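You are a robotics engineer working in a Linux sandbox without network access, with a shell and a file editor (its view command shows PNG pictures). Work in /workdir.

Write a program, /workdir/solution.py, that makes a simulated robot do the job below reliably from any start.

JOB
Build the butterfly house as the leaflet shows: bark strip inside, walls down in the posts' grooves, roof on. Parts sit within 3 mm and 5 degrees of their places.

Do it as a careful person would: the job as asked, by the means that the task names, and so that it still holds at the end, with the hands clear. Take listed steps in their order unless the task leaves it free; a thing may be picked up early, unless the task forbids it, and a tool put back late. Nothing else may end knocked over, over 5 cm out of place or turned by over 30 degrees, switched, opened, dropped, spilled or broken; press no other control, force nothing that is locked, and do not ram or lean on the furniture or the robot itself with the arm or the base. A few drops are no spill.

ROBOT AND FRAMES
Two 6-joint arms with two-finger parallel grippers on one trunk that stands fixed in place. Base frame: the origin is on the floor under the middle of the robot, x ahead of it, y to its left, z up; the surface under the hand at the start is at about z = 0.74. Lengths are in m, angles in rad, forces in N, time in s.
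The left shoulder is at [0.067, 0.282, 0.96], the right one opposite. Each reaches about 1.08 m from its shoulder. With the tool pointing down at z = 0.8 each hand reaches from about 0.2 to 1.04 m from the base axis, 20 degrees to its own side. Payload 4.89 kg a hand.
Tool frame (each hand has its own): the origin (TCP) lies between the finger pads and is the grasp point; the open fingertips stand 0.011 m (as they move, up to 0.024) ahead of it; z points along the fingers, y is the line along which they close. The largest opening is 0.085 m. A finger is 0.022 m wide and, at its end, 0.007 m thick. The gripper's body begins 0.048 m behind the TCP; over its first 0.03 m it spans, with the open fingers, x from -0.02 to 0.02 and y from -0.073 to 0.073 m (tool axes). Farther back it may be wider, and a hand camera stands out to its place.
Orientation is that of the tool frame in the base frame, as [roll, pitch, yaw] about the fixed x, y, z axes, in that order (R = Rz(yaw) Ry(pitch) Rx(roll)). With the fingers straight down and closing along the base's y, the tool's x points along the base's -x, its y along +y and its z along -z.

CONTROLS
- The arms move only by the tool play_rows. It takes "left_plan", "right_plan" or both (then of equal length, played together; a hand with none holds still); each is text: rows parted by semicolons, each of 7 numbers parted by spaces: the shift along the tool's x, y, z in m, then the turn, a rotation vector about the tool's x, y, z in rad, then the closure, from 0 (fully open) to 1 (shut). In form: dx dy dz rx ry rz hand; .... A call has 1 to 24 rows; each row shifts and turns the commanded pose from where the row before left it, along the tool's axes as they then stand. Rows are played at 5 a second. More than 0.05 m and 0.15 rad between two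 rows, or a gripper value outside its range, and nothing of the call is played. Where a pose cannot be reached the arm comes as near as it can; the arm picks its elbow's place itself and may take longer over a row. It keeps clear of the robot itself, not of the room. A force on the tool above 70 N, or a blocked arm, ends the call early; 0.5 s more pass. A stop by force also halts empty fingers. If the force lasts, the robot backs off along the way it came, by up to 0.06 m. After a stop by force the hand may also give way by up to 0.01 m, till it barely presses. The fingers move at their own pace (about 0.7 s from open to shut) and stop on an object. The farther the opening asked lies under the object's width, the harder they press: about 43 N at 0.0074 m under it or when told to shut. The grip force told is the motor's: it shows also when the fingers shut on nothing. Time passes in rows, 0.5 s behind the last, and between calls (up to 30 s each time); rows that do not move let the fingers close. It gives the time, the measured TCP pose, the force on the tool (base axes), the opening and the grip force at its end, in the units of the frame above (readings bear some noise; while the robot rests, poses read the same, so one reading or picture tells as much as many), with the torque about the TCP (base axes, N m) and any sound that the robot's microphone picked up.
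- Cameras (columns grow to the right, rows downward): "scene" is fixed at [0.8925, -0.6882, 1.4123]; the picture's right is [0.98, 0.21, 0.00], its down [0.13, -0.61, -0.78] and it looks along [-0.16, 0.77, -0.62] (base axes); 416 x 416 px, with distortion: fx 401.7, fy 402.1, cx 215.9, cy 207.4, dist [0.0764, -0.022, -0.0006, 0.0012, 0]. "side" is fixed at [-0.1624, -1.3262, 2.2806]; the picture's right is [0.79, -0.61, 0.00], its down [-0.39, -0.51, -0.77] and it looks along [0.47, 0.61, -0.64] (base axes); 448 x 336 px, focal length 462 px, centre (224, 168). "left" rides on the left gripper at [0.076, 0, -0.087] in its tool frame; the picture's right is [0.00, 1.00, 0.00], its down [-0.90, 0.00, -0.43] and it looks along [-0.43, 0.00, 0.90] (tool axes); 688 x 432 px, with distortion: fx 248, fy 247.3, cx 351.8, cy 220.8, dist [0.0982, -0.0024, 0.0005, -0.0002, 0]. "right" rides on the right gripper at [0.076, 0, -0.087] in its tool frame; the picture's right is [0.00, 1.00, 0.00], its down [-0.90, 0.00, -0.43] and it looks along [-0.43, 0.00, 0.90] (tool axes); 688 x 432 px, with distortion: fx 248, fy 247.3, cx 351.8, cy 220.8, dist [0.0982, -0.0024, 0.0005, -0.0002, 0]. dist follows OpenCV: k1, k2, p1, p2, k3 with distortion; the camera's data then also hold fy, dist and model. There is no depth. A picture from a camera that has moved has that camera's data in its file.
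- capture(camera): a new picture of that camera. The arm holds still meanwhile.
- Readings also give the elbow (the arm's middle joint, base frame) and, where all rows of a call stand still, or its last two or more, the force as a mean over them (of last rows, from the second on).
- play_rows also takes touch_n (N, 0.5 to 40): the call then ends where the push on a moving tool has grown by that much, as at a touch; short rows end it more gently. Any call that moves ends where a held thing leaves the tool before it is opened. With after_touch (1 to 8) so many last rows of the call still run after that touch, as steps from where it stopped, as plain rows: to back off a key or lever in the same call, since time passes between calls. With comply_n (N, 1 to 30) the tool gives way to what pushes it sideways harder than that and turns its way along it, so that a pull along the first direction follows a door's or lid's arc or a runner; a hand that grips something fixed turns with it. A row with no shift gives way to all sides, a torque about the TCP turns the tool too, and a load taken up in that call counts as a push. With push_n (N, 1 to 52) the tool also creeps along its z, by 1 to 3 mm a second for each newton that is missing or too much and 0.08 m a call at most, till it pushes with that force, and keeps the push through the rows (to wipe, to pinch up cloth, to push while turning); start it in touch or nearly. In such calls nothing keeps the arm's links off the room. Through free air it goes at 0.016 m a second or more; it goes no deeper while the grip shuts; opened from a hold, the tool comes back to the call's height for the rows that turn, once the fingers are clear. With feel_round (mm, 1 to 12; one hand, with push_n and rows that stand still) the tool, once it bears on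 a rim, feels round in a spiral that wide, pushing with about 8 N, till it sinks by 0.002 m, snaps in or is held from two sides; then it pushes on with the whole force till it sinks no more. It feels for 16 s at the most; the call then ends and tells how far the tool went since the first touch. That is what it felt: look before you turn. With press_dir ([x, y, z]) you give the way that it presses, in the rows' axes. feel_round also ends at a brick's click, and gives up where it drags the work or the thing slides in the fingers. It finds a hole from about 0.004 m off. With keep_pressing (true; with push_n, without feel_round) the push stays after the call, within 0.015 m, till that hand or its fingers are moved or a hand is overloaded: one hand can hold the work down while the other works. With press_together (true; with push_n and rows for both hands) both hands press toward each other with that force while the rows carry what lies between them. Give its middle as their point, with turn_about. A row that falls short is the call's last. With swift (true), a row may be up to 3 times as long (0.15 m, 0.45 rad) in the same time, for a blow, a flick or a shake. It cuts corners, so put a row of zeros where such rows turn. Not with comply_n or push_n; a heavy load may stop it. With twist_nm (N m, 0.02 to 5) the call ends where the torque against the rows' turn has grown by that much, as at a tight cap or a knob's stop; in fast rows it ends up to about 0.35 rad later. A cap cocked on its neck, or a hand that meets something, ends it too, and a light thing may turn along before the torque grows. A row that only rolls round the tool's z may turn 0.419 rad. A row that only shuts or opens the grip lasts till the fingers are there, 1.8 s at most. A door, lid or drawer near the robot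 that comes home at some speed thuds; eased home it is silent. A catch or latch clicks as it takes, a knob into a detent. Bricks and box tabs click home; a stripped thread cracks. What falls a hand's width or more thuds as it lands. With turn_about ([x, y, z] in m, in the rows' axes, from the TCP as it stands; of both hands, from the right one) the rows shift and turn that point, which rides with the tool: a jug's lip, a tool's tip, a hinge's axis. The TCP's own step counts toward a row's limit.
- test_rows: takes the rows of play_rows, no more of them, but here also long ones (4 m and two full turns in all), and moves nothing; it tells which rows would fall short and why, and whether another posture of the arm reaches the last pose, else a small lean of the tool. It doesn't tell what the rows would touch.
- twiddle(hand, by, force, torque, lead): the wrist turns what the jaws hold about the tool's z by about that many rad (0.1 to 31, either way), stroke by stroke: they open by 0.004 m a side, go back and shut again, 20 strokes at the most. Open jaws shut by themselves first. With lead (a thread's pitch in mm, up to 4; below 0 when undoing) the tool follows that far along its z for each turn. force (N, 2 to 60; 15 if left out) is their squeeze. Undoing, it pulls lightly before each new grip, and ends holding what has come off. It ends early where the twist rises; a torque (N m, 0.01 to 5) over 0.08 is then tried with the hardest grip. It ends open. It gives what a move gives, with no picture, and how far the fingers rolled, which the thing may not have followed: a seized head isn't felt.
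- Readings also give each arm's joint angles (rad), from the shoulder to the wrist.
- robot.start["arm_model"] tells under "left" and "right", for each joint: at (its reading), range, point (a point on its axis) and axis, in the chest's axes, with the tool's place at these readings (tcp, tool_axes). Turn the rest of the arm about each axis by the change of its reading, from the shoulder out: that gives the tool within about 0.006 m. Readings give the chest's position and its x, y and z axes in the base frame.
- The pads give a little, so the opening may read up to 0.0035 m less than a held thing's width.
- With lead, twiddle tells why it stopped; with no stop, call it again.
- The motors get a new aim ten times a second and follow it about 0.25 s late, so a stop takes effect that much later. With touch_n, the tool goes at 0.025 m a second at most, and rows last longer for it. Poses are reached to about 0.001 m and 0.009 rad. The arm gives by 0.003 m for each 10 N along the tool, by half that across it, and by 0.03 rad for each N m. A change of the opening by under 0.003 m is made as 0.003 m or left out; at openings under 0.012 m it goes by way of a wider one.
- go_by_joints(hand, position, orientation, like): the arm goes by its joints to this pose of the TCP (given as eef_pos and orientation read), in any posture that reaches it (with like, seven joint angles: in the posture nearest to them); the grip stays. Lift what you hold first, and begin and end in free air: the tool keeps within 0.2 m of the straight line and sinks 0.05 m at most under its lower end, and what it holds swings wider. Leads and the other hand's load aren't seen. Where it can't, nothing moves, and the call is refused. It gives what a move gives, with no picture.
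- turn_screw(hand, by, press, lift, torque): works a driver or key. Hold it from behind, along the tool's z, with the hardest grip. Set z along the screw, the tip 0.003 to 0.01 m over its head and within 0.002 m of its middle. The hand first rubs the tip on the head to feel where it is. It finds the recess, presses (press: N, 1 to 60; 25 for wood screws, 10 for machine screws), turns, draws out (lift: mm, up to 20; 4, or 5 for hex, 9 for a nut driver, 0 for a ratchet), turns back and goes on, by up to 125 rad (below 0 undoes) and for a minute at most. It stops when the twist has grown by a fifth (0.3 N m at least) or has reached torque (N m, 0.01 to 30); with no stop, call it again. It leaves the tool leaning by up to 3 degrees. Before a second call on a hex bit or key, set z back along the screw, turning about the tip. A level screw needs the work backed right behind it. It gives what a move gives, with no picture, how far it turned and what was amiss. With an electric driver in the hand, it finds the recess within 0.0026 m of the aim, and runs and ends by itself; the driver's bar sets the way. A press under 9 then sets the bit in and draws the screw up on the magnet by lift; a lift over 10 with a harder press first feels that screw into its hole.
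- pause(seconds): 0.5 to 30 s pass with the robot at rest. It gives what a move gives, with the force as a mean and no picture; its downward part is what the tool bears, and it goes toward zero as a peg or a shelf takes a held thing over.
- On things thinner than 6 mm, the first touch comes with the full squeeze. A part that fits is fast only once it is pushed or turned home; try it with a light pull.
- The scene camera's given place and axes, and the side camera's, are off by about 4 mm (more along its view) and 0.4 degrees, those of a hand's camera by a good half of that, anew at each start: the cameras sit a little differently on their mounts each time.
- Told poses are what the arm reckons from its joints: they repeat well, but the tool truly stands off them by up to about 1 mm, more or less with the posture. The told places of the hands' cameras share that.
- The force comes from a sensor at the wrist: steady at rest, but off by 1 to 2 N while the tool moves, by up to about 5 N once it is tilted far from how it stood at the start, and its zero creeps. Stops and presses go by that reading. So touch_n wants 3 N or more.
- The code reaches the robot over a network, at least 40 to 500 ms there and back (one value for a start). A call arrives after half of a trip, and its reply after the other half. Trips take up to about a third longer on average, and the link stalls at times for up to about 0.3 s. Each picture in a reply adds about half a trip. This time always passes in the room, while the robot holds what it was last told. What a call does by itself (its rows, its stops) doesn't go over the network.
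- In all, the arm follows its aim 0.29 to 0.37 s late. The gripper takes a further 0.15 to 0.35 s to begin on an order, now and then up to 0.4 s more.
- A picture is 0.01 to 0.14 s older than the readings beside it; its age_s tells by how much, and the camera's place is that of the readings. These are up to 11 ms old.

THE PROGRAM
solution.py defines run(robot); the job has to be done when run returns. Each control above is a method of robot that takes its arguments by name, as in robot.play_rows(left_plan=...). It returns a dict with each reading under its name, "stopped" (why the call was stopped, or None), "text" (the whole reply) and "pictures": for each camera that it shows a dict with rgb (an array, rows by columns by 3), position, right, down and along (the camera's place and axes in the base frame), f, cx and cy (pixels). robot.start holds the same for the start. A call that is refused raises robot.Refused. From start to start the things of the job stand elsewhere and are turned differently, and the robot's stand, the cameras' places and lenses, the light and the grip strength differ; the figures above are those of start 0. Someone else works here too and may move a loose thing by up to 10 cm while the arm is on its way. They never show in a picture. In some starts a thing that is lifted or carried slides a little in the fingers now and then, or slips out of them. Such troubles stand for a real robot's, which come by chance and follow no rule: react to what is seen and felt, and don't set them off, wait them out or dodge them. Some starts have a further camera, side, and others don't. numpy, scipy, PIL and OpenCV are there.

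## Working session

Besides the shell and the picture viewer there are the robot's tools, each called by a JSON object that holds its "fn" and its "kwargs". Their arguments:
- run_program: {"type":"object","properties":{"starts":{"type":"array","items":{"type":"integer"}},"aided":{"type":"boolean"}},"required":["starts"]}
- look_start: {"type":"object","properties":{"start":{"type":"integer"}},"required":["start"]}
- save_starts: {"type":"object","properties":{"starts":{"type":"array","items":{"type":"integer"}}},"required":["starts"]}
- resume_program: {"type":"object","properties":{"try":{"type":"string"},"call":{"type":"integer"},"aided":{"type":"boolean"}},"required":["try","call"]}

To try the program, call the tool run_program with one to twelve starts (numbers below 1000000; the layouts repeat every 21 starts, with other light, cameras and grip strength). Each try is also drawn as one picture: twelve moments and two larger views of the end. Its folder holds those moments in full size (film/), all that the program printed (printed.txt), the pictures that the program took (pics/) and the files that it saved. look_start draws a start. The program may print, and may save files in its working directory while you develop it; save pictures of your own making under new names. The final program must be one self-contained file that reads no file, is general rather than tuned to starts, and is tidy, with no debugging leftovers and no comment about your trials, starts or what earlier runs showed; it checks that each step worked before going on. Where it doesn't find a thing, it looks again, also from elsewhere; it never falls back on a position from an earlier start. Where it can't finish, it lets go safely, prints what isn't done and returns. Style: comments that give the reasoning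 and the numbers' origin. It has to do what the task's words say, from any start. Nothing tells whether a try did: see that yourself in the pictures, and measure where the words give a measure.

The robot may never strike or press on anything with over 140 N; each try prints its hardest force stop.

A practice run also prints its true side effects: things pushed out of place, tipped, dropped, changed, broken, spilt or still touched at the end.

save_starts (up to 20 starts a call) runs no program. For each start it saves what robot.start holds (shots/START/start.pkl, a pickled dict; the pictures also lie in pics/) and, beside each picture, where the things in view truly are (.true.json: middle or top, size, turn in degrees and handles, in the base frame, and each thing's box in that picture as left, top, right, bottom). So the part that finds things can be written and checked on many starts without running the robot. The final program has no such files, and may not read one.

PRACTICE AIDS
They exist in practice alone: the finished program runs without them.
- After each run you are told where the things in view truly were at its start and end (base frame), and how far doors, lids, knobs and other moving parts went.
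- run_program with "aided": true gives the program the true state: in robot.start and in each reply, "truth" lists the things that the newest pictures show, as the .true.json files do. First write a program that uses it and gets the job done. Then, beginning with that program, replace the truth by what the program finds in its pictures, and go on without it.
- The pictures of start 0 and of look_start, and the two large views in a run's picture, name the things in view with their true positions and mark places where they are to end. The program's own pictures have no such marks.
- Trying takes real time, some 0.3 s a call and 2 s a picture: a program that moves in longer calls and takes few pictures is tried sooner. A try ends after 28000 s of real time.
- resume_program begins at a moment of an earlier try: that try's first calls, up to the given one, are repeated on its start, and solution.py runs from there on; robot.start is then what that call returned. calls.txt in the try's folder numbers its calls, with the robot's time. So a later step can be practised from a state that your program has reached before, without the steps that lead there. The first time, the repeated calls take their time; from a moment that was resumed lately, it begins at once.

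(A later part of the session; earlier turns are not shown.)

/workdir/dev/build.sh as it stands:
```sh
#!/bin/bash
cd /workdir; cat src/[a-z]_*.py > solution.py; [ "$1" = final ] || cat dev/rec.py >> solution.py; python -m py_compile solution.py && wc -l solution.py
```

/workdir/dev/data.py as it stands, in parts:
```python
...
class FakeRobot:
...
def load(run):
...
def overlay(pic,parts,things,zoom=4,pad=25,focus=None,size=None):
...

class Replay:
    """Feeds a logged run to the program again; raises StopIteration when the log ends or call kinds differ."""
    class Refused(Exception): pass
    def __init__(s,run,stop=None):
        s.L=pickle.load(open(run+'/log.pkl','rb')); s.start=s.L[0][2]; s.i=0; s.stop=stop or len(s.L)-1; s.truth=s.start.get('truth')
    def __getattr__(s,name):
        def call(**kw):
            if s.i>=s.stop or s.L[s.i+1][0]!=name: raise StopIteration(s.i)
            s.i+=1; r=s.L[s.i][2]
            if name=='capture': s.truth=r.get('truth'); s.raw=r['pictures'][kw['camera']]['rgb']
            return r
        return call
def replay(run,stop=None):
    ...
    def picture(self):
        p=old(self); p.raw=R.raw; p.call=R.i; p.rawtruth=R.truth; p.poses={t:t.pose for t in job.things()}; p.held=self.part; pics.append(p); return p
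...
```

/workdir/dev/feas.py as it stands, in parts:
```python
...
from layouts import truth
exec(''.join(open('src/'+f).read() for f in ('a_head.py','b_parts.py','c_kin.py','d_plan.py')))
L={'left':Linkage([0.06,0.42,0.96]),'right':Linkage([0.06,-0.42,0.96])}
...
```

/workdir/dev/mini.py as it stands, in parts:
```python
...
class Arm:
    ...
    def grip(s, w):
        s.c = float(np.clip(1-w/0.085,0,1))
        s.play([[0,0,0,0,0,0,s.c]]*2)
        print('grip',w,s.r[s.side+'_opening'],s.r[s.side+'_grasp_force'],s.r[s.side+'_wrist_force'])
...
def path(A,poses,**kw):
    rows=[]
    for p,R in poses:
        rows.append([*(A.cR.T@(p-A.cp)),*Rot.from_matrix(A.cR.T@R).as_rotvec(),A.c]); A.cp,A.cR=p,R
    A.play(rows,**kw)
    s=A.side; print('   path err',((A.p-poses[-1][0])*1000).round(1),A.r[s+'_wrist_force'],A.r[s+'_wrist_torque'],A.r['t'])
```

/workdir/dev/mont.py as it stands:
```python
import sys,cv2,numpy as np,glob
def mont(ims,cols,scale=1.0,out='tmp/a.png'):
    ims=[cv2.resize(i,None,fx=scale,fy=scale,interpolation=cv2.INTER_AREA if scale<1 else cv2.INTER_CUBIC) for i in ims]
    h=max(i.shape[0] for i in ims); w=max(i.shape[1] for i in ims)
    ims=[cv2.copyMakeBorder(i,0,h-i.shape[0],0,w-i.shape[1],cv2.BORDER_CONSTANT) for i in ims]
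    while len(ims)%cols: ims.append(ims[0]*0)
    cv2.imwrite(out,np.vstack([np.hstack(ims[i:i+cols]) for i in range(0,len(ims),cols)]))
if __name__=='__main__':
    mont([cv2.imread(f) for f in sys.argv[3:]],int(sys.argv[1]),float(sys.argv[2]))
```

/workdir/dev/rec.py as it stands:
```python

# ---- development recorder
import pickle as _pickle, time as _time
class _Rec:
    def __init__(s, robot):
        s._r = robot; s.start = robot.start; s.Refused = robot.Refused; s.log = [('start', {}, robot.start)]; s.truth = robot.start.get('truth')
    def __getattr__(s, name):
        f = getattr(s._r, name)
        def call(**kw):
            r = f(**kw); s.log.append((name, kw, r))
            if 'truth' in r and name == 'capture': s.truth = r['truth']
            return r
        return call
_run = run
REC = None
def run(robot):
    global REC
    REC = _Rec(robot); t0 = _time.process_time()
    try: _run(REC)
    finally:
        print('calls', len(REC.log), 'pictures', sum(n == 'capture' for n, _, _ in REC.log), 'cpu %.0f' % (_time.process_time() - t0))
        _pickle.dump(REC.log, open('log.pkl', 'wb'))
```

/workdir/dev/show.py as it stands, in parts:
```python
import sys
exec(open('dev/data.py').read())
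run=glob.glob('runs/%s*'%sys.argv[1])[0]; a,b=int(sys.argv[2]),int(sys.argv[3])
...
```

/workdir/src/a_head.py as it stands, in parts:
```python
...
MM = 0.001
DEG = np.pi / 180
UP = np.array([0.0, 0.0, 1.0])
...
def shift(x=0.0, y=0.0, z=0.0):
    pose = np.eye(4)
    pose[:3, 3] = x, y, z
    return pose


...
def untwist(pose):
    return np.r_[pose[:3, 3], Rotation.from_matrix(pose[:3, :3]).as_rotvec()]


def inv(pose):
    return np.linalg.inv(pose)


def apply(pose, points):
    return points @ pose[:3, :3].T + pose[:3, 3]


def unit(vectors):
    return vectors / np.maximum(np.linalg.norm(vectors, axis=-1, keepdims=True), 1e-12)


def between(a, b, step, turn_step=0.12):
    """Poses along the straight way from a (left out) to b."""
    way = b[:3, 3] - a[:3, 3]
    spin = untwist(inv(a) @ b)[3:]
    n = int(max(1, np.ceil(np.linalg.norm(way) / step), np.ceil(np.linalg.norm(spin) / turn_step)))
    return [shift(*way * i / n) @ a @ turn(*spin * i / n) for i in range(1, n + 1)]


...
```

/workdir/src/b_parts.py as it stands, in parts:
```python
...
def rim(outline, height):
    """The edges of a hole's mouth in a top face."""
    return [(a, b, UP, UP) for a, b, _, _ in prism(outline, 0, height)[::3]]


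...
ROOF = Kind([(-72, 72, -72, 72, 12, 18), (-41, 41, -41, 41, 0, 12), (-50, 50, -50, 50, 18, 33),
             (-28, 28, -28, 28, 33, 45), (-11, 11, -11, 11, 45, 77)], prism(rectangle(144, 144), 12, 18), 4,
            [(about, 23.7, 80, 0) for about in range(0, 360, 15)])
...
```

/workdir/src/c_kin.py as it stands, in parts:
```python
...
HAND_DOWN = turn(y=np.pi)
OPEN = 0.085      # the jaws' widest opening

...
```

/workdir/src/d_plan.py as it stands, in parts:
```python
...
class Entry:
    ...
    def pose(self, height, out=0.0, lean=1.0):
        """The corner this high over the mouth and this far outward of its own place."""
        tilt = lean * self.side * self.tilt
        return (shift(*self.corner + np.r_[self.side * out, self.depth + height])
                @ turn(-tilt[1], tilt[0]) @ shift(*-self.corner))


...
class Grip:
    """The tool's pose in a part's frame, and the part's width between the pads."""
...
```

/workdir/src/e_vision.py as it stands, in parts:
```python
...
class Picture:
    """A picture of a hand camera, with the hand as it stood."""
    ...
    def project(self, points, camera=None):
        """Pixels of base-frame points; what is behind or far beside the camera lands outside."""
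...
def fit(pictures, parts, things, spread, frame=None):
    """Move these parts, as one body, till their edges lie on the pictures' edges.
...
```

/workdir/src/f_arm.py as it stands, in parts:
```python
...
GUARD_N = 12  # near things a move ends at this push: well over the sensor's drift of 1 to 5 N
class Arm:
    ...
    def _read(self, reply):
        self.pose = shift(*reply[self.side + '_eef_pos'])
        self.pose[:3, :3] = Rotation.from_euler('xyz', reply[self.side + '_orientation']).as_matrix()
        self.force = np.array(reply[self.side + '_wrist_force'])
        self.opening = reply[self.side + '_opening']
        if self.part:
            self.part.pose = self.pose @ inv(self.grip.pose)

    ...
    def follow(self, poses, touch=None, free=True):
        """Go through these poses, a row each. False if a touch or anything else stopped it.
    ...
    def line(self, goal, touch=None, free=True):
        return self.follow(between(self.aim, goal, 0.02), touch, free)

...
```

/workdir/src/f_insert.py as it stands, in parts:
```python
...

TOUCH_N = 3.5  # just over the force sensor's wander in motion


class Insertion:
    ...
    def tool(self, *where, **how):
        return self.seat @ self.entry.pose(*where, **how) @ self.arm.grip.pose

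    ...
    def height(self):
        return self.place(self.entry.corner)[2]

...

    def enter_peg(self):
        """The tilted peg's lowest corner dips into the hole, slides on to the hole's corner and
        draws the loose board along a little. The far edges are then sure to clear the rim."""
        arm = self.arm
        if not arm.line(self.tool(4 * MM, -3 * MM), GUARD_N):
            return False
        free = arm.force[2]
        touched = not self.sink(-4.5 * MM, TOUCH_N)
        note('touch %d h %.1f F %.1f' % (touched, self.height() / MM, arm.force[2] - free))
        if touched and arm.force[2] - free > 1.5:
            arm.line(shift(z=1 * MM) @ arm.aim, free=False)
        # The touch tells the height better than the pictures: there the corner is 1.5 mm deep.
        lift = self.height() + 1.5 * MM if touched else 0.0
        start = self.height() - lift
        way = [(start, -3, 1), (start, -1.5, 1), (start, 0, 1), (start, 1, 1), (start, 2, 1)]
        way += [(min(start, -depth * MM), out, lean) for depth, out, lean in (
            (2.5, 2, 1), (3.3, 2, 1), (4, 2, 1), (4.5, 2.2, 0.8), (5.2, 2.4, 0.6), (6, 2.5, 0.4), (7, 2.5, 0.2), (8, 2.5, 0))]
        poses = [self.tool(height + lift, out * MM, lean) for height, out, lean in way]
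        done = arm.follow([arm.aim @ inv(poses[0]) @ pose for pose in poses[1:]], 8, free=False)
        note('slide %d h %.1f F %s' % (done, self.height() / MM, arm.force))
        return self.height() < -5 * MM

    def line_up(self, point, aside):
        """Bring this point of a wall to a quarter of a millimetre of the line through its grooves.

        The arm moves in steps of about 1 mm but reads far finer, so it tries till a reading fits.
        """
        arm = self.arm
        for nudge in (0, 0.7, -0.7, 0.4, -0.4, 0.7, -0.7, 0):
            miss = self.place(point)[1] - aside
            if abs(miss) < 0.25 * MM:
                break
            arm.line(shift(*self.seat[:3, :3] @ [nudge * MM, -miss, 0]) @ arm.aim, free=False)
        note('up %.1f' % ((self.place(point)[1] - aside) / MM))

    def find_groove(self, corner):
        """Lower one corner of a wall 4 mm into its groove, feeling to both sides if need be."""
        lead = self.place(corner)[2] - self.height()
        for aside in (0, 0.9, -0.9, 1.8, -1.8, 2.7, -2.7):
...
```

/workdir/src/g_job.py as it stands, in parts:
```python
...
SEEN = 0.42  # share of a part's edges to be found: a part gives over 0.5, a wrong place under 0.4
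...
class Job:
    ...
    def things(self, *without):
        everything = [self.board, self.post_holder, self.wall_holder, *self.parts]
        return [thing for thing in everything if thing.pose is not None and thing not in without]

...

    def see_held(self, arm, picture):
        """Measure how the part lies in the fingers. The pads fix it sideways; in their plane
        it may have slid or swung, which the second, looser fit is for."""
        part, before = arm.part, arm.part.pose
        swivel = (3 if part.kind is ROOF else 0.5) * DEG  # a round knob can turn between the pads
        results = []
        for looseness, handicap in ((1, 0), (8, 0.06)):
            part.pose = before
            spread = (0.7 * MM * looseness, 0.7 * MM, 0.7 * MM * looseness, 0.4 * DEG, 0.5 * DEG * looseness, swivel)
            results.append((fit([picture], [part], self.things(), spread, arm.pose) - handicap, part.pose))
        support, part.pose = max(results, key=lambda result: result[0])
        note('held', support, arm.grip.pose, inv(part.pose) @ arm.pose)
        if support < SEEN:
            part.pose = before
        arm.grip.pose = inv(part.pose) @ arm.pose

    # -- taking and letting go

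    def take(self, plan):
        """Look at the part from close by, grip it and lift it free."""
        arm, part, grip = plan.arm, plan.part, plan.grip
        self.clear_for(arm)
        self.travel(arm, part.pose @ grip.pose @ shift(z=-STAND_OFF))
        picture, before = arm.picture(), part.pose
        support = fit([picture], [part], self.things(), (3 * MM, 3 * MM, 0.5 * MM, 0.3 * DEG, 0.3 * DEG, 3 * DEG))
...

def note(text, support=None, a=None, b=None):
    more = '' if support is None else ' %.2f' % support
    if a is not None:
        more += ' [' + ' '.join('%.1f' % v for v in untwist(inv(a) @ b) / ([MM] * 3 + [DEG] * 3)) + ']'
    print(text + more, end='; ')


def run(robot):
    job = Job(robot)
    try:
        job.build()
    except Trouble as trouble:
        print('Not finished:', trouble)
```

View /workdir/runs/016_start8/film.png

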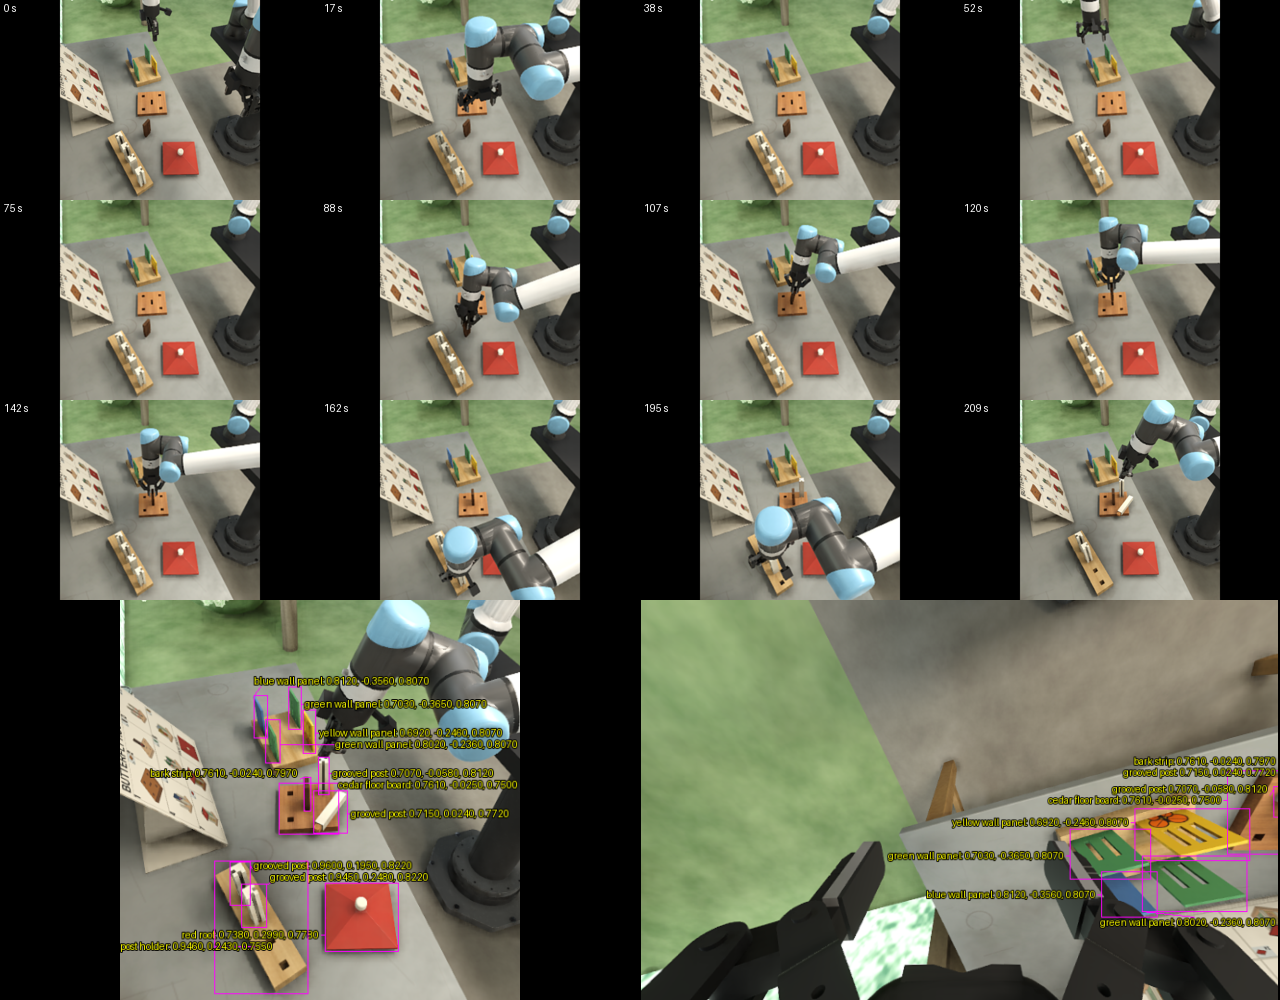

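```bash
cd /workdir; cat > dev/ed.py <<'E'
def sub(f,a,b):
    f='src/'+f if '/' not in f else f
    s=open(f).read(); assert s.count(a)==1,(f,a,s.count(a)); open(f,'w').write(s.replace(a,b))
def cut(f,a,b,new):
    """replace from the start of a up to (not including) b"""
    f='src/'+f if '/' not in f else f
    s=open(f).read(); assert s.count(a)==1,(f,a,s.count(a)); i=s.index(a); j=s.index(b,i+1) if b else len(s); open(f,'w').write(s[:i]+new+s[j:])
E
python - <<'E'
import sys; sys.path.insert(0,'dev')
from ed import *
cut('g_job.py','    def see_held(','    # -- taking and letting go','''    def see_held(self, arm, picture):
        """Measure how the part lies in the fingers. The pads fix it sideways; in their plane it
        may have slid down, or have swung as well. Such fits have to be clearly the better ones."""
        part, before = arm.part, arm.part.pose
        swivel = (3 if part.kind is ROOF else 0.5) * DEG  # a round knob can turn between the pads
        sideways = arm.pose[:3, 1]
        down = unit(sideways[2] * sideways - UP)
        frame = shift(*arm.pose[:3, 3])
        frame[:3, :3] = np.column_stack([np.cross(sideways, down), sideways, down])
        results = []
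        for slide, across, along, swing, handicap in (
                (0, 0.7, 0.7, 0.5, 0), *((slide, 0.7, 3, 0.7, 0.02) for slide in (4, 9, 14, 19)),
                (0, 4, 4, 4, 0.08), (8, 4, 4, 4, 0.08)):
            part.pose = shift(*slide * MM * down) @ before
            spread = (across * MM, 0.7 * MM, along * MM, 0.4 * DEG, swing * DEG, swivel)
            results.append((fit([picture], [part], self.things(), spread, frame) - handicap, part.pose))
        support, part.pose = max(results, key=lambda result: result[0])
        note('held', support, frame, part.pose @ inv(before) @ frame)
        if support < SEEN:
            part.pose = before
        arm.grip.pose = inv(part.pose) @ arm.pose

''')
sub('f_insert.py','''        if touched and arm.force[2] - free > 1.5:
''','''        if self.height() > 1 * MM:
            return False
        if touched and arm.force[2] - free > 1.5:
''')
cut('g_job.py','def note(','def run(','''def note(text, support=None, a=None, b=None):
    more = '' if support is None else ' %.2f' % support
    if a is not None:
        more += ' [' + ' '.join('%.1f' % v for v in untwist(inv(a) @ b) / ([MM] * 3 + [DEG] * 3)) + ']'
    NOTE(text + more)


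def NOTE(text):
    print(text, end='; ')


''')
open('dev/rec.py','a').write('''def NOTE(text):
    with open('notes.txt', 'a') as f: f.write(text + ('@%d' % (len(REC.log) - 1) if text[0] == '\\n' else '') + '; ')
''')
E
cat > tmp/t.py <<'E'
exec(open('dev/data.py').read())
A,pics,P=load('runs/016_start8')
job,pp=replay('runs/016_start8',36)
arm=job.arms[0]; g=arm.grip.pose.copy()
for p in pics:
    if p.call in (41,46,51,56):
        p.arm=arm; arm.pose=p.tool; arm.grip.pose=g; job.bark.pose=p.tool@inv(g); job.see_held(arm,p); print(apply(job.bark.pose,np.array([0,0,.0525]))*1000,[t['centre'] for t in p.rawtruth if 'bark' in t['name']])
E
python tmp/t.py; dev/build.sh
```

```text
bark strip left cost 0.0 w 12 slant 15 [1. 1.]; part 0.78 [-0.4 0.1 -0.3 -0.2 -0.2 -0.2]; held 0.67 [-0.5 0.4 0.2 0.1 -0.6 -0.3]; house 0.73 [-0.2 0.5 0.4 0.0 0.0 0.0]; 
end 36 StopIteration(36)
held 0.65 [-1.0 -0.1 10.9 0.0 -2.2 -0.1]; [761.32 -22.6  832.74] [[0.76, -0.026, 0.836]]
held 0.64 [-0.7 -0.0 10.3 -0.0 -2.0 0.0]; [759.85 -20.26 833.16] [[0.759, -0.023, 0.837]]
held 0.61 [0.1 -0.1 8.5 0.1 -0.1 -0.1]; [766.2  -26.55 834.68] [[0.766, -0.027, 0.836]]
held 0.64 [-0.7 -0.0 9.9 0.1 -2.0 -0.0]; [761.67 -10.01 838.69] [[0.761, -0.013, 0.841]]
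1328 solution.py
```

```bash
cd /workdir; cat > tmp/t.py <<'E'
exec(open('dev/data.py').read())
A,pics,P=load('runs/016_start8')
job,pp=replay('runs/016_start8',36)
arm=job.arms[0]; g=arm.grip.pose.copy(); ims=[]
for p in pics:
    if p.call in (41,51):
        p.arm=arm; arm.pose=p.tool; arm.grip.pose=g; job.bark.pose=shift(z=-0.008)@p.tool@inv(g); ims.append(overlay(p,[job.bark],job.things(),size=800))
        job.bark.pose=p.tool@inv(g); job.see_held(arm,p); ims.append(overlay(p,[job.bark],job.things(),size=800))
mont(ims,4)
E
python tmp/t.py
```

```text
bark strip left cost 0.0 w 12 slant 15 [1. 1.]; part 0.78 [-0.4 0.1 -0.3 -0.2 -0.2 -0.2]; held 0.67 [-0.5 0.4 0.2 0.1 -0.6 -0.3]; house 0.73 [-0.2 0.5 0.4 0.0 0.0 0.0]; 
end 36 StopIteration(36)
held 0.65 [-1.0 -0.1 10.9 0.0 -2.2 -0.1]; held 0.61 [0.1 -0.1 8.5 0.1 -0.1 -0.1]; 
```

View /workdir/tmp/a.png

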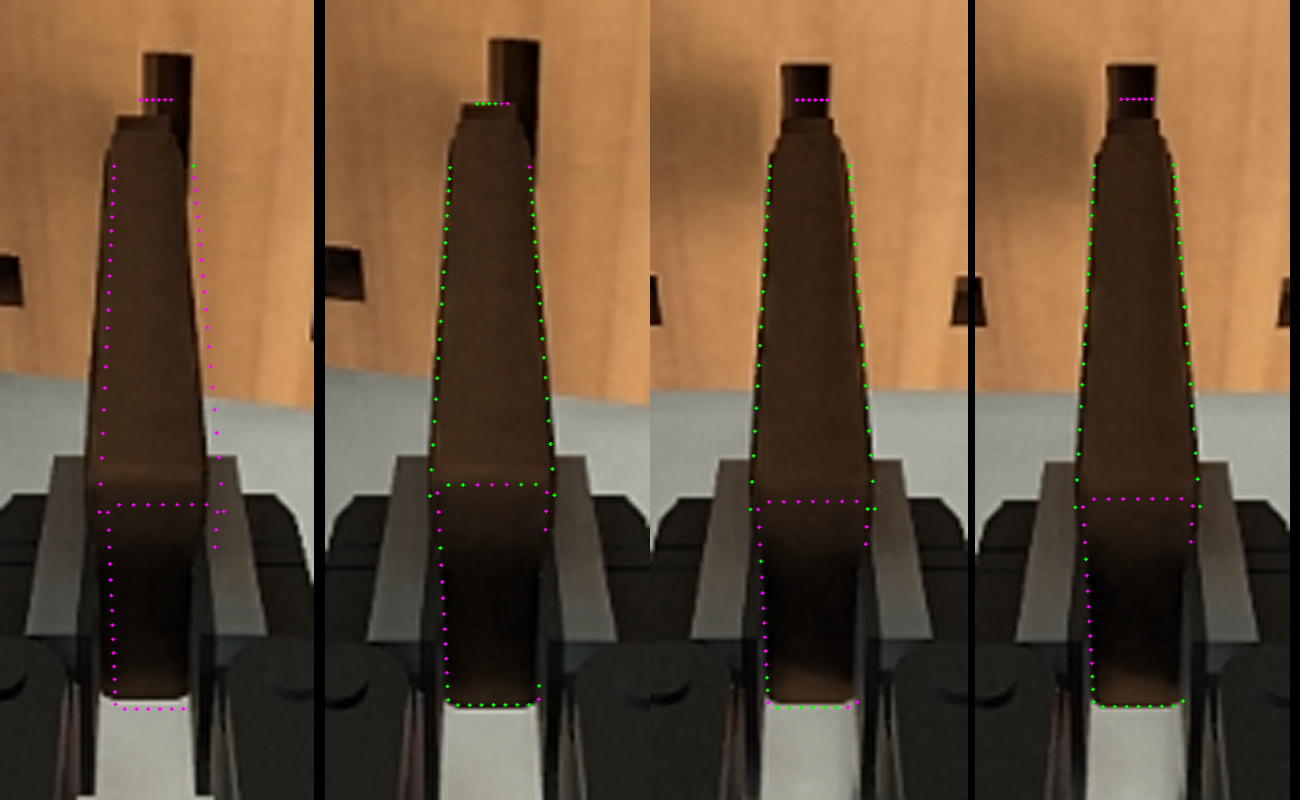

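```bash
cd /workdir; python - <<'E'
import sys; sys.path.insert(0,'dev')
from ed import *
cut('f_insert.py','    def enter_peg(','    def line_up(','''    def enter_peg(self):
        """The tilted peg's lowest corner dips into the hole, slides on to the hole's corner and
        draws the loose board along a little. The far edges are then sure to clear the rim.

        One picture tells the corner's direction much better than its distance. So it comes in
        along the camera's line of sight, and the touch tells the distance.
        """
        arm = self.arm
        target = self.tool(-PEG_TOUCH, -3 * MM)
        sight = unit(apply(target @ inv(arm.grip.pose), self.entry.corner) - apply(target, CAMERA))
        sight /= max(-sight[2], np.linalg.norm(sight[:2]))
        sight[2] = -1
        first, last = shift(*-6 * MM * sight) @ target, shift(*6 * MM * sight) @ target
        if not arm.line(first, GUARD_N):
            return False
        free = arm.force[2]
        touched = not arm.follow(between(first, last, 1.4 * MM), TOUCH_N, free=False)
        error = self.height() + PEG_TOUCH
        note('touch %d err %.1f F %.1f' % (touched, error / MM, arm.force[2] - free))
        if not touched or error > 4.5 * MM:
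            return False
        if arm.force[2] - free > 1.5:
            arm.line(shift(z=1 * MM) @ arm.aim, free=False)
        start = self.height() - error
        way = [(start, out, 1) for out in (-3, -1.5, 0, 1, 2)]
        way += [(min(start, -depth * MM), out, lean) for depth, out, lean in (
            (2.5, 2, 1), (3.3, 2, 1), (4, 2, 1), (4.5, 2.2, 0.8), (5.2, 2.4, 0.6), (6, 2.5, 0.4), (7, 2.5, 0.2), (8, 2.5, 0))]
        seen, arm.grip.pose = arm.grip.pose, inv(shift(*error * sight) @ arm.part.pose) @ arm.pose
        poses = [self.tool(height, out * MM, lean) for height, out, lean in way]
        offset = shift(*arm.aim[:3, 3] - poses[0][:3, 3])
        done = arm.follow([offset @ pose for pose in poses[1:]], 8, free=False)
        note('slide %d h %.1f F %s' % (done, self.height() / MM, arm.force))
        if self.height() > -5 * MM:
            arm.grip.pose = seen
            return False
        return True

''')
sub('f_insert.py',"TOUCH_N = 3.5  # just over the force sensor's wander in motion\n","""TOUCH_N = 3.5         # just over the force sensor's wander in motion
PEG_TOUCH = 1.8 * MM  # so deep is a tilted peg's corner when its end meets the hole's rim
""")
sub('c_kin.py',"OPEN = 0.085 ","CAMERA = np.array([0.076, 0, -0.087])  # in the tool frame\nOPEN = 0.085 ")
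E
dev/build.sh
```

```text
1343 solution.py
```

{"fn": "run_program", "kwargs": {"starts": [3,11,19], "aided": true}}

```text
start 3: the program ran to its end; ended at 139 s after 58 calls; force stops 0; side effects: house bark is still touched; picture: runs/017_start3/film.png
truly, at the start (base frame, m): cedar floor board middle [0.719, 0.004, 0.75], turned -5.0 degrees; grooved post middle [0.897, 0.355, 0.822], turned 93.0 degrees; grooved post middle [0.9, 0.3, 0.822], turned -177.0 degrees; grooved post middle [0.902, 0.245, 0.822], turned 93.0 degrees; grooved post middle [0.905, 0.19, 0.822], turned 3.0 degrees; bark strip middle [0.922, 0.044, 0.792], turned -134.0 degrees; yellow wall panel middle [0.797, -0.28, 0.807], turned -83.0 degrees; green wall panel middle [0.81, -0.399, 0.807], turned -83.0 degrees; green wall panel middle [0.906, -0.268, 0.807], turned -83.0 degrees; blue wall panel middle [0.92, -0.387, 0.807], turned -83.0 degrees; red roof middle [0.737, 0.203, 0.778], turned 14.0 degrees; post holder middle [0.902, 0.24, 0.755], turned -87.0 degrees
truly, at the end (base frame, m): cedar floor board middle [0.719, 0.004, 0.75], turned -5.0 degrees; grooved post middle [0.897, 0.355, 0.822], turned 93.0 degrees; grooved post middle [0.9, 0.3, 0.822], turned -177.0 degrees; grooved post middle [0.902, 0.245, 0.822], turned 93.0 degrees; grooved post middle [0.905, 0.19, 0.822], turned 3.0 degrees; bark strip middle [0.727, -0.002, 0.844], turned -96.0 degrees; yellow wall panel middle [0.797, -0.28, 0.807], turned -83.0 degrees; green wall panel middle [0.81, -0.399, 0.807], turned -83.0 degrees; green wall panel middle [0.906, -0.268, 0.807], turned -83.0 degrees; blue wall panel middle [0.92, -0.387, 0.807], turned -83.0 degrees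; red roof middle [0.737, 0.203, 0.778], turned 14.0 degrees; post holder middle [0.902, 0.24, 0.755], turned -87.0 degrees; wall holder middle [0.858, -0.333, 0.755], turned -83.0 degrees; leaflet middle [1.142, -0.155, 0.873], turned -107.0 degrees
Not finished: the bark strip does not go in
calls 59 pictures 16 cpu 9

start 11: the program ran to its end; ended at 644 s after 358 calls; force stops 0; side effects: house back is still touched; picture: runs/017_start11/film.png
truly, at the start (base frame, m): cedar floor board middle [0.904, -0.127, 0.75], turned 78.0 degrees; grooved post middle [0.914, 0.252, 0.822], turned 86.0 degrees; grooved post middle [0.91, 0.198, 0.822], turned 176.0 degrees; grooved post middle [0.906, 0.143, 0.822], turned 86.0 degrees; grooved post middle [0.903, 0.088, 0.822], turned -4.0 degrees; bark strip middle [0.998, 0.0, 0.792], turned -46.0 degrees; yellow wall panel middle [0.748, -0.331, 0.807], turned -82.0 degrees; green wall panel middle [0.765, -0.45, 0.807], turned -82.0 degrees; green wall panel middle [0.857, -0.316, 0.807], turned -82.0 degrees; blue wall panel middle [0.874, -0.435, 0.807], turned -82.0 degrees; red roof middle [0.724, 0.127, 0.778], turned -163.0 degrees; post holder middle [0.906, 0.138, 0.755], turned -94.0 degrees; wall holder middle [0.811, -0.383, 0.755], turned -82.0 degrees
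truly, at the end (base frame, m): cedar floor board middle [0.9, -0.133, 0.75], turned 78.0 degrees; grooved post middle [0.954, -0.099, 0.812], turned 168.0 degrees; grooved post middle [0.866, -0.079, 0.812], turned -102.0 degrees; grooved post middle [0.934, -0.187, 0.812], turned 77.0 degrees; grooved post middle [0.846, -0.167, 0.812], turned -12.0 degrees; bark strip middle [0.9, -0.133, 0.797], turned -102.0 degrees; yellow wall panel middle [0.748, -0.331, 0.807], turned -82.0 degrees; green wall panel middle [0.765, -0.45, 0.807], turned -82.0 degrees; green wall panel middle [0.857, -0.316, 0.807], turned -82.0 degrees; blue wall panel middle [0.945, -0.149, 0.959], turned -102.0 degrees; red roof middle [0.724, 0.127, 0.778], turned -163.0 degrees; leaflet middle [1.174, -0.095, 0.873], turned -83.0 degrees; wall holder middle [0.811, -0.383, 0.755], turned -82.0 degrees; post holder middle [0.906, 0.138, 0.755], turned -94.0 degrees
Not finished: the blue wall does not go in
calls 359 pictures 34 cpu 18

start 19: the program ran to its end; ended at 134 s after 59 calls; force stops 0; side effects: house bark is still touched; picture: runs/017_start19/film.png
truly, at the start (base frame, m): cedar floor board middle [0.715, -0.013, 0.75], turned -84.0 degrees; grooved post middle [0.969, 0.307, 0.822], turned 75.0 degrees; grooved post middle [0.955, 0.254, 0.822], turned 165.0 degrees; grooved post middle [0.941, 0.201, 0.822], turned 75.0 degrees; grooved post middle [0.927, 0.148, 0.822], turned -15.0 degrees; bark strip middle [0.681, 0.106, 0.792], turned 18.0 degrees; yellow wall panel middle [0.691, -0.246, 0.807], turned -67.0 degrees; green wall panel middle [0.738, -0.356, 0.807], turned -67.0 degrees; green wall panel middle [0.792, -0.202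, 0.807], turned -67.0 degrees; blue wall panel middle [0.84, -0.313, 0.807], turned -67.0 degrees; red roof middle [0.763, 0.267, 0.778], turned -178.0 degrees; wall holder middle [0.765, -0.279, 0.755], turned -67.0 degrees; post holder middle [0.94, 0.196, 0.755], turned -105.0 degrees
truly, at the end (base frame, m): cedar floor board middle [0.711, -0.015, 0.75], turned -84.0 degrees; grooved post middle [0.969, 0.307, 0.822], turned 75.0 degrees; grooved post middle [0.955, 0.254, 0.822], turned 165.0 degrees; grooved post middle [0.941, 0.201, 0.822], turned 75.0 degrees; grooved post middle [0.927, 0.148, 0.822], turned -15.0 degrees; bark strip middle [0.706, -0.024, 0.844], turned 6.0 degrees; yellow wall panel middle [0.691, -0.246, 0.807], turned -67.0 degrees; green wall panel middle [0.738, -0.356, 0.807], turned -67.0 degrees; green wall panel middle [0.792, -0.202, 0.807], turned -67.0 degrees; blue wall panel middle [0.84, -0.313, 0.807], turned -67.0 degrees; red roof middle [0.763, 0.267, 0.778], turned -178.0 degrees; wall holder middle [0.765, -0.279, 0.755], turned -67.0 degrees; post holder middle [0.94, 0.196, 0.755], turned -105.0 degrees
Not finished: the bark strip does not go in
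calls 60 pictures 16 cpu 9
```

```bash
cd /workdir; cut -c1-1900 runs/017_start11/notes.txt
```

```text
bark strip right cost 2.4 w 40 slant 40 [-1. -1.]@25; part 0.62 [1.2 -1.0 -0.6 -0.3 -0.1 -0.2]; held 0.51 [0.0 0.1 -0.5 -0.3 0.3 0.2]; house 0.89 [0.4 1.1 0.2 0.0 0.0 0.0]; touch 1 err -0.7 F -0.4; slide 1 h -8.1 F [ 0.1 -0.4  0.3]; home 1 -0.1 F [-0.5 -0.3  2.1]; house 0.84 [-2.0 -0.8 -0.1 0.0 0.0 -0.4]; seated 0.57 [0.1 -0.2 -0.5 0.3 -0.1 -0.1]; 
post 1 left cost 1.6 w 24 slant 45 [1. 1.]@42; part 0.66 [0.4 0.5 -0.3 -0.1 0.1 -2.2]; held 0.61 [-0.5 1.0 -0.2 0.0 -0.2 0.1]; house 0.62 [-0.4 -0.2 -1.0 0.0 0.0 -0.2]; touch 1 err 1.2 F 0.0; slide 1 h -8.8 F [-3.1 -1.6  1.5]; home 0 -0.1 F [-3.2 -0.7  6.9]; house 0.51 [-3.0 1.8 -0.0 0.0 0.0 0.0]; seated 0.66 [0.0 0.2 0.8 0.1 0.2 -2.1]; 
post 2 left cost 0.0 w 24 slant 20 [-1. -1.]@61; part 0.62 [-0.4 0.5 -0.1 -0.0 0.1 -0.6]; held 0.67 [-0.3 1.0 -0.7 0.1 -0.1 -0.1]; house 0.62 [0.3 0.1 1.0 0.0 0.0 0.3]; touch 1 err 0.4 F 0.8; slide 1 h -8.1 F [-1.8 -0.4  0.6]; home 1 0.2 F [-0.7  0.2  0.9]; house 0.61 [2.7 1.8 0.4 0.0 0.0 -0.4]; seated 0.69 [0.1 0.0 -0.2 0.0 0.1 0.6]; 
post 3 left cost 0.1 w 24 slant 25 staged@78; part 0.61 [0.2 0.3 -0.1 0.1 -0.1 -0.0]; held 0.59 [-0.1 0.2 -0.0 0.3 -0.2 -0.1]; stood 0.64 [0.5 1.3 0.3 0.2 0.2 -0.8]; 
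post 3 right cost 0.0 w 24 slant 15 [-1. -1.]@92; part 0.71 [-1.6 1.4 -0.1 -0.2 -0.2 2.3]; held 0.79 [-0.9 0.4 -0.5 0.3 0.2 -0.1]; house 0.76 [0.9 0.2 0.2 0.0 0.0 -0.1]; touch 1 err 0.4 F 0.2; slide 1 h -8.6 F [ 0.2 -1.1  0.3]; home 1 0.2 F [ 0.  -0.1  1.5]; house 0.71 [-2.2 -2.6 -0.2 0.0 0.0 0.2]; seated 0.75 [0.2 -0.0 -0.0 -0.1 -0.1 -0.4]; 
post 4 left cost 0.2 w 24 slant 30 [-1. -1.]@110; part 0.53 [-0.8 -0.2 -0.0 0.1 -0.0 0.2]; held 0.61 [0.3 0.9 0.0 0.2 0.4 0.1]; house 0.59 [-1.1 0.3 -0.1 0.0 0.0 0.0]; touch 1 err -0.2 F 0.6; slide 1 h -8.9 F [-2.5 -0.4  0.3]; home 1 -0.1 F [-1.6 -0.7  1.2]; house 0.54 [-2.1 2.0 0.1 0.0 0.0 0.0]; seated 0.60 [-0.0 0.0 -0.3 -0.0 0.3 -0.3]; 
blue wall right cost 0.6 w 6 slant 35 [-1.  0.]@128; part 0.93 [1.6 -0.8 0.2 0.1 -0.1 -0.1]; held 0.79 [0.4 -0.6 -0.3 -0.0 -0.0 0.0]; house 0.64 [0.5 -0.4 0.3 0.0 0.0 -0.1]; post 0.65 [-0.1 -0.0 -0.0 0.0 -0.0 -0.2]; post 0.64 [0.3 0.1 -0.0 -0.0 0.1 0.1]; up -0.2; peck 0.0 h -3.9; up 0.2; peck 0.0 h 2.1; up 0.2; peck 0.9 h 2.0; up -0.4; peck -0.9 h 2.0; up 0.1; peck 1.8 h 2.1; up -0.2; peck -1.8 h 1.9; up 0.2; peck 2.7 h 0.3; up 0.2; peck -2.7 h 0.6; again 0.00; held 0.78 [0.1 -0.2 0.1 -0.1 -0.0 0.1]; house 0.63 [-0.4 -0.2 0.2 0.0 0.0 -0.1]; post 0.69 [-0.2 -0.1 -0.0 0.0 -0.1 -0.0]; post 0.56 [0.5 -0.3 -0.0 0.1 0.2 0.3]; up 0.2; peck 0.0 h -3.6; up 0.1; peck 0.0 h 1.8; up -0.2; peck 0.9 h 2.1; up 0.2; peck -0.9 h 1.8; up -0.0; peck 1.8 h 1.9; up -0.0; peck -1.8 h 2.0; up 0.2; peck 2.7 h 2.1; up -0.1; peck -2.7 h 2.1; again 0.00; held 0.80 [0.1 0.0 -0.3 0.1 -0.1 0.0]; house 0.64 [-0.0 -0.1 0.2 0.0 0.0 0.0]; post 0.67 [-0.2 -0.1 -0.0 0.0 -0.1 -0.2]; post 0.62 [0.3 0.1 -0.0 -0.0 0.1 -0.2]; up -0.1; peck 0.0 h -3.1; up -0.3; peck 0.0 h 2.0; up -0.1; peck 0.9 h 2.0; up -0.2; peck -0.9 h 2.2; up 0.2; peck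 1.8 h 1.9; up 0.0; peck -1.8 h 3.8; up -0.1; peck 2.7 h 5.7; up 0.8; peck -2.7 h 2.0; again 0.00; held 0.80 [0.2 0.1 0.1 -0.1 0.0 0.0]; house 0.64 [-0.1 0.1 0.2 0.0 0.0 0.0]; post 0.68 [-0.2 -0.2 -0.0 0.1 -0.1 -0.1]; post 0.62 [0.5 -0.1 -0.0 0.0 0.1 -0.0]; up 0.0; peck 0.0 h -4.5; up 0.3; peck 0.0 h 2.0; up -0.3; peck 0.9 h 2.1; up 0.1; peck -0.9 h 2.0; up 0.1; peck 1.8 h 2.0; up -0.1; peck -1.8 h 2.1; up -0.2; peck 2.7 h 1.7; up -0.5; peck -2.7 h 2.1; again 0.00; held 0.81 [-0.1 0.1 0.1 0.0 -0.0 -0.1]; house 0.64 [0.2 0.1 -0.3 0.0 0.0 -0.0]; post 0.69 [-0.2 -0.1 -0.0 0.0 -0.1 0.2]; post 0.60 [0.4 -0.2 -0.0 0.1 0.1 -0.2]; up 0.2; peck 0.0 h -4.2; up 0.0; peck 0.0 h 1.8; up 0.0; peck 0.9 h 1.6; up 0.5; peck -0.9 h 1.7; up -0.3; peck 1.8 h 1.7; up 0.2; peck -1.8 h 1.8; up 0.3
```

```bash
cd /workdir; python dev/show.py 017_start11 132 160 blue; ls runs/017_start11/pics | tail -14 | head -6
```

```text
132 cap right ([0.874, -0.435, 0.807], -82.0, 0, [34.2, -0.9, 111.9])
133 333 r [0.8786, -0.4713, 0.9182] [-0.1, 0.4, 0.2] 0.0156  2  
134 337 r [0.8745, -0.4328, 0.8655] [1.0, 0.6, 0.3] 0.0156 12 8  
135 338 r [0.8744, -0.4328, 0.8655] [0.9, 0.3, 0.3] 0.006  2  
136 341 r [0.8741, -0.4327, 0.8959] [0.2, 0.8, -0.1] 0.006 20 3  
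137 345 r [0.9414, -0.1508, 1.0154] [0.0, 0.4, -0.4] 0.006  17  
138 cap right ([0.943, -0.148, 0.958], -102.0, 4, [34.1, -0.7, 46.3])
139 347 r [0.9414, -0.1484, 1.0029] [0.0, 0.2, -0.5] 0.006 12 2  
140 349 r [0.9417, -0.1486, 0.9964] [0.4, 0.6, -0.7] 0.006 3.5 7  
141 351 r [0.9405, -0.1517, 0.9966] [0.0, 0.3, -0.6] 0.006  2  
142 352 r [0.9404, -0.1516, 0.9964] [0.2, 0.5, 0.7] 0.006 3.5 7 row 4 (right): touch 
143 353 r [0.9406, -0.1515, 0.9983] [0.4, 0.8, -0.6] 0.006  2  
144 355 r [0.9397, -0.1511, 0.9984] [0.7, 0.6, -0.4] 0.006  2  
145 357 r [0.9398, -0.1512, 0.9963] [0.3, 0.6, 1.1] 0.006 3.5 8 row 6 (right): touch 
146 358 r [0.9398, -0.1511, 0.9983] [0.5, 0.2, -0.3] 0.006  2  
147 359 r [0.9421, -0.1513, 0.9982] [-0.3, 0.7, -0.4] 0.006  2  
148 360 r [0.9414, -0.1507, 0.9983] [0.3, 0.3, -0.6] 0.006  2  
149 362 r [0.9421, -0.1512, 0.998] [0.1, 0.9, -0.4] 0.006  2  
150 363 r [0.9421, -0.1512, 0.9981] [0.2, 0.6, -0.2] 0.006  2  
151 364 r [0.9407, -0.1516, 0.998] [0.8, -0.3, -0.4] 0.006  2  
152 365 r [0.9413, -0.1508, 0.998] [0.4, 0.1, 0.3] 0.006  2  
153 367 r [0.9421, -0.1513, 0.998] [-0.2, -0.1, -0.7] 0.006  2  
154 368 r [0.942, -0.1512, 0.9981] [-0.1, -0.1, -0.5] 0.006  2  
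155 370 r [0.9419, -0.1512, 0.9963] [0.2, 0.6, 0.6] 0.006 3.5 8 row 5 (right): touch 
156 371 r [0.9419, -0.151, 0.9983] [0.0, 0.1, -0.5] 0.006  2  
157 372 r [0.9387, -0.1505, 0.9981] [0.8, 0.3, -0.1] 0.006  2  
158 373 r [0.9386, -0.1505, 0.9981] [1.0, 0.4, -0.3] 0.006  2  
159 375 r [0.9395, -0.1511, 0.9981] [0.6, 0.2, -0.6] 0.006  2  
160 376 r [0.9388, -0.1504, 0.9982] [0.0, 0.3, -0.5] 0.006  2  
160_left.json
160_left.png
165_right.json
165_right.png
172_right.json
172_right.png
```

```bash
cd /workdir; cat > tmp/t.py <<'E'
exec(open('dev/data.py').read())
def note(*a): pass
job,pics=replay('runs/017_start11',139)
p=pics[-1]
job.blue.pose=p.tool@inv(job.arms[1].grip.pose)
px=p.project(np.array([apply(job.blue.pose,np.array([0,0,0.]))]))[0].astype(int)
im=cv2.resize(p.raw[max(px[1]-110,0):px[1]+110,px[0]-110:px[0]+110,::-1],None,fx=4,fy=4,interpolation=cv2.INTER_CUBIC)
mont([im,overlay(p,[job.blue]+job.posts,job.things(),size=880)],2)
E
python tmp/t.py
```

```text
end 68 StopIteration(68)
```

View /workdir/tmp/a.png

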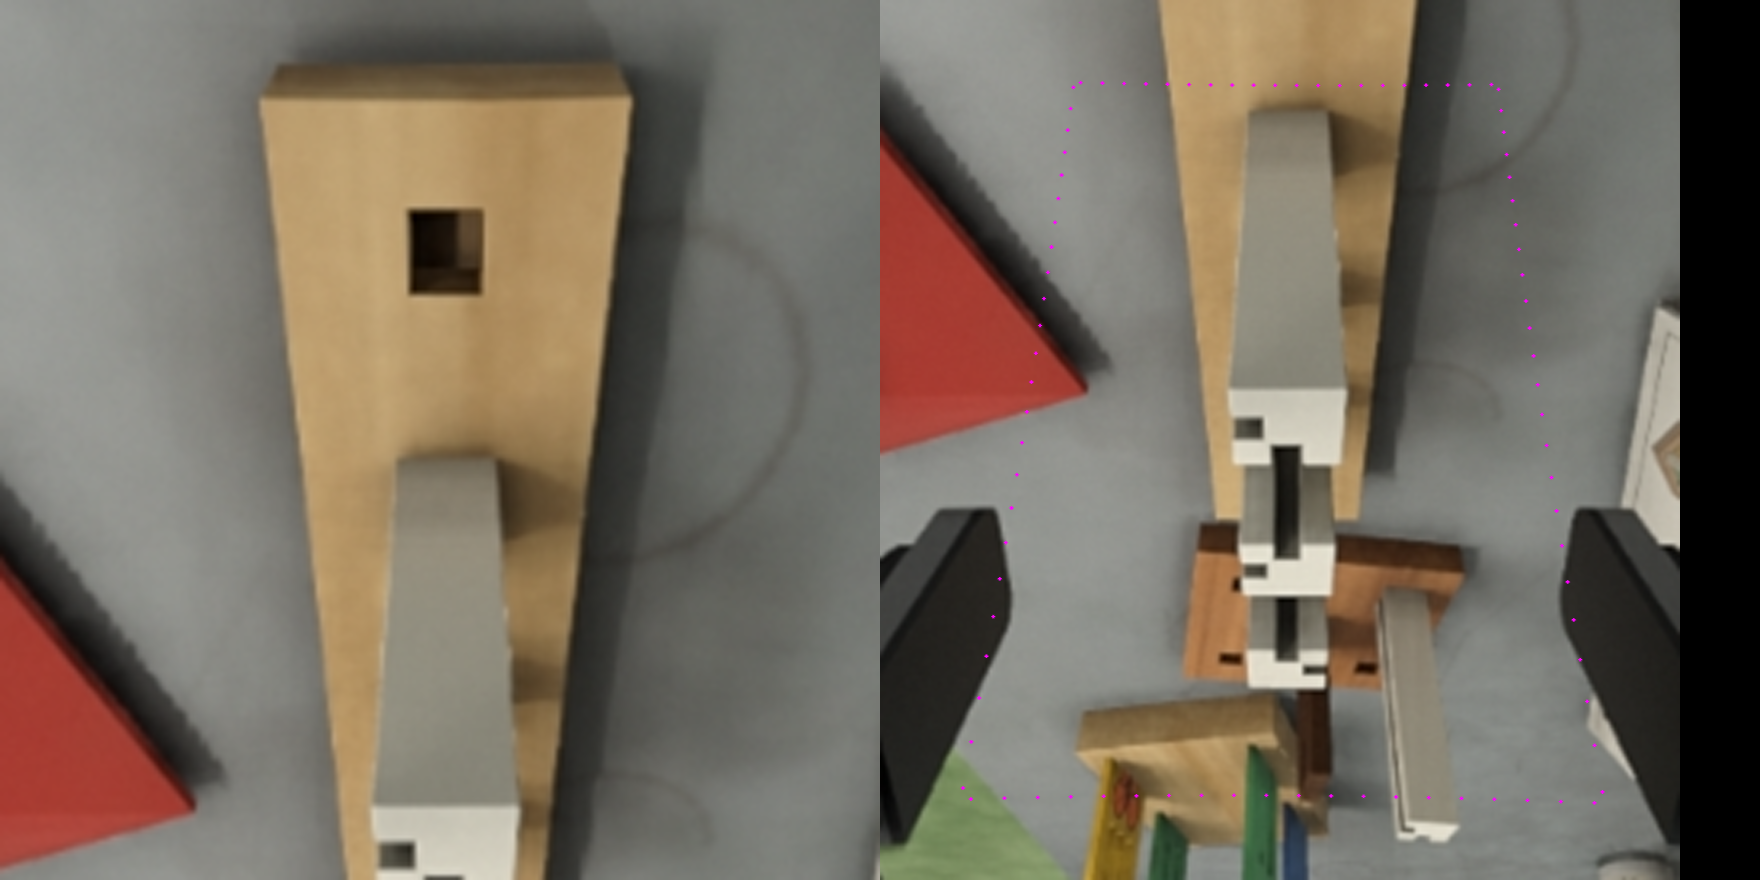

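```bash
cd /workdir; cat > dev/rec.py <<'E'

# ---- development recorder
import pickle as _pickle, time as _time
JOB = None
def _state():
    if JOB is None or not hasattr(JOB, 'parts'): return None
    return dict(poses={t.name: (t.pose, t.seat) for t in JOB.things()},
                arms={a.side: (a.mount, a.part and a.part.name, a.grip and (a.grip.pose, a.grip.width), a.aim) for a in JOB.arms})
class _Rec:
    def __init__(s, robot):
        s._r = robot; s.start = robot.start; s.Refused = robot.Refused; s.log = [('start', {}, robot.start)]
    def __getattr__(s, name):
        f = getattr(s._r, name)
        def call(**kw):
            st = _state(); r = f(**kw); s.log.append((name, kw, dict(r, state=st)))
            return r
        return call
_run, _init = run, Job.__init__
def _init2(self, robot):
    global JOB
    JOB = self; _init(self, robot)
Job.__init__ = _init2
REC = None
def run(robot):
    global REC
    REC = _Rec(robot); t0 = _time.process_time()
    try: _run(REC)
    finally:
        print('calls', len(REC.log), 'pictures', sum(n == 'capture' for n, _, _ in REC.log), 'cpu %.0f' % (_time.process_time() - t0))
        _pickle.dump(REC.log, open('log.pkl', 'wb'))
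def NOTE(text):
    with open('notes.txt', 'a') as f: f.write(text + ('@%d' % (len(REC.log) - 1) if text[0] == '\n' else '') + '; ')
E
python - <<'E'
s=open('/workdir/dev/data.py').read(); s=s[:s.index('class Replay')]
s+='''
_LOGS={}
def log(run):
    run=glob.glob('runs/%s*'%run)[0]
    if run not in _LOGS: _LOGS[run]=pickle.load(open(run+'/log.pkl','rb'))
    return _LOGS[run]
def at(run,call,after=False):
    """The job as it stood at this capture (after: at the next call), and the picture."""
    L=log(run); job=Job(FakeRobot(L[0][2])); n,kw,r=L[call]
    last=next(L[i][2] for i in range(call,-1,-1) if 'left_eef_pos' in L[i][2])
    st=L[min(call+after,len(L)-1)][2].get('state')
    for a in job.arms: a._read(last)
    if st:
        ALL={t.name:t for t in [job.board,job.post_holder,job.wall_holder,*job.parts]}
        for k,(p,s) in st['poses'].items(): ALL[k].pose,ALL[k].seat=p,s
        for a in job.arms:
            a.mount,held,g,a.aim=st['arms'][a.side]; a.part=ALL.get(held); a.grip=g and Grip(*g)
    p=None
    if n=='capture':
        arm=job.arms[kw['camera']=='right']; p=Picture(r['pictures'][kw['camera']],arm); p.raw=r['pictures'][kw['camera']]['rgb']; p.rawtruth=r.get('truth',[]); p.call=call
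    return job,p
def caps(run): return [i for i,l in enumerate(log(run)) if l[0]=='capture']
'''
open('/workdir/dev/data.py','w').write(s)
E
cat > tmp/t.py <<'E'
exec(open('dev/data.py').read())
job,p=at('017_start11',138)
mont([p.raw[40:330,220:480,::-1]],1,3.4)
E
python tmp/t.py
```

```text
(no output)
```

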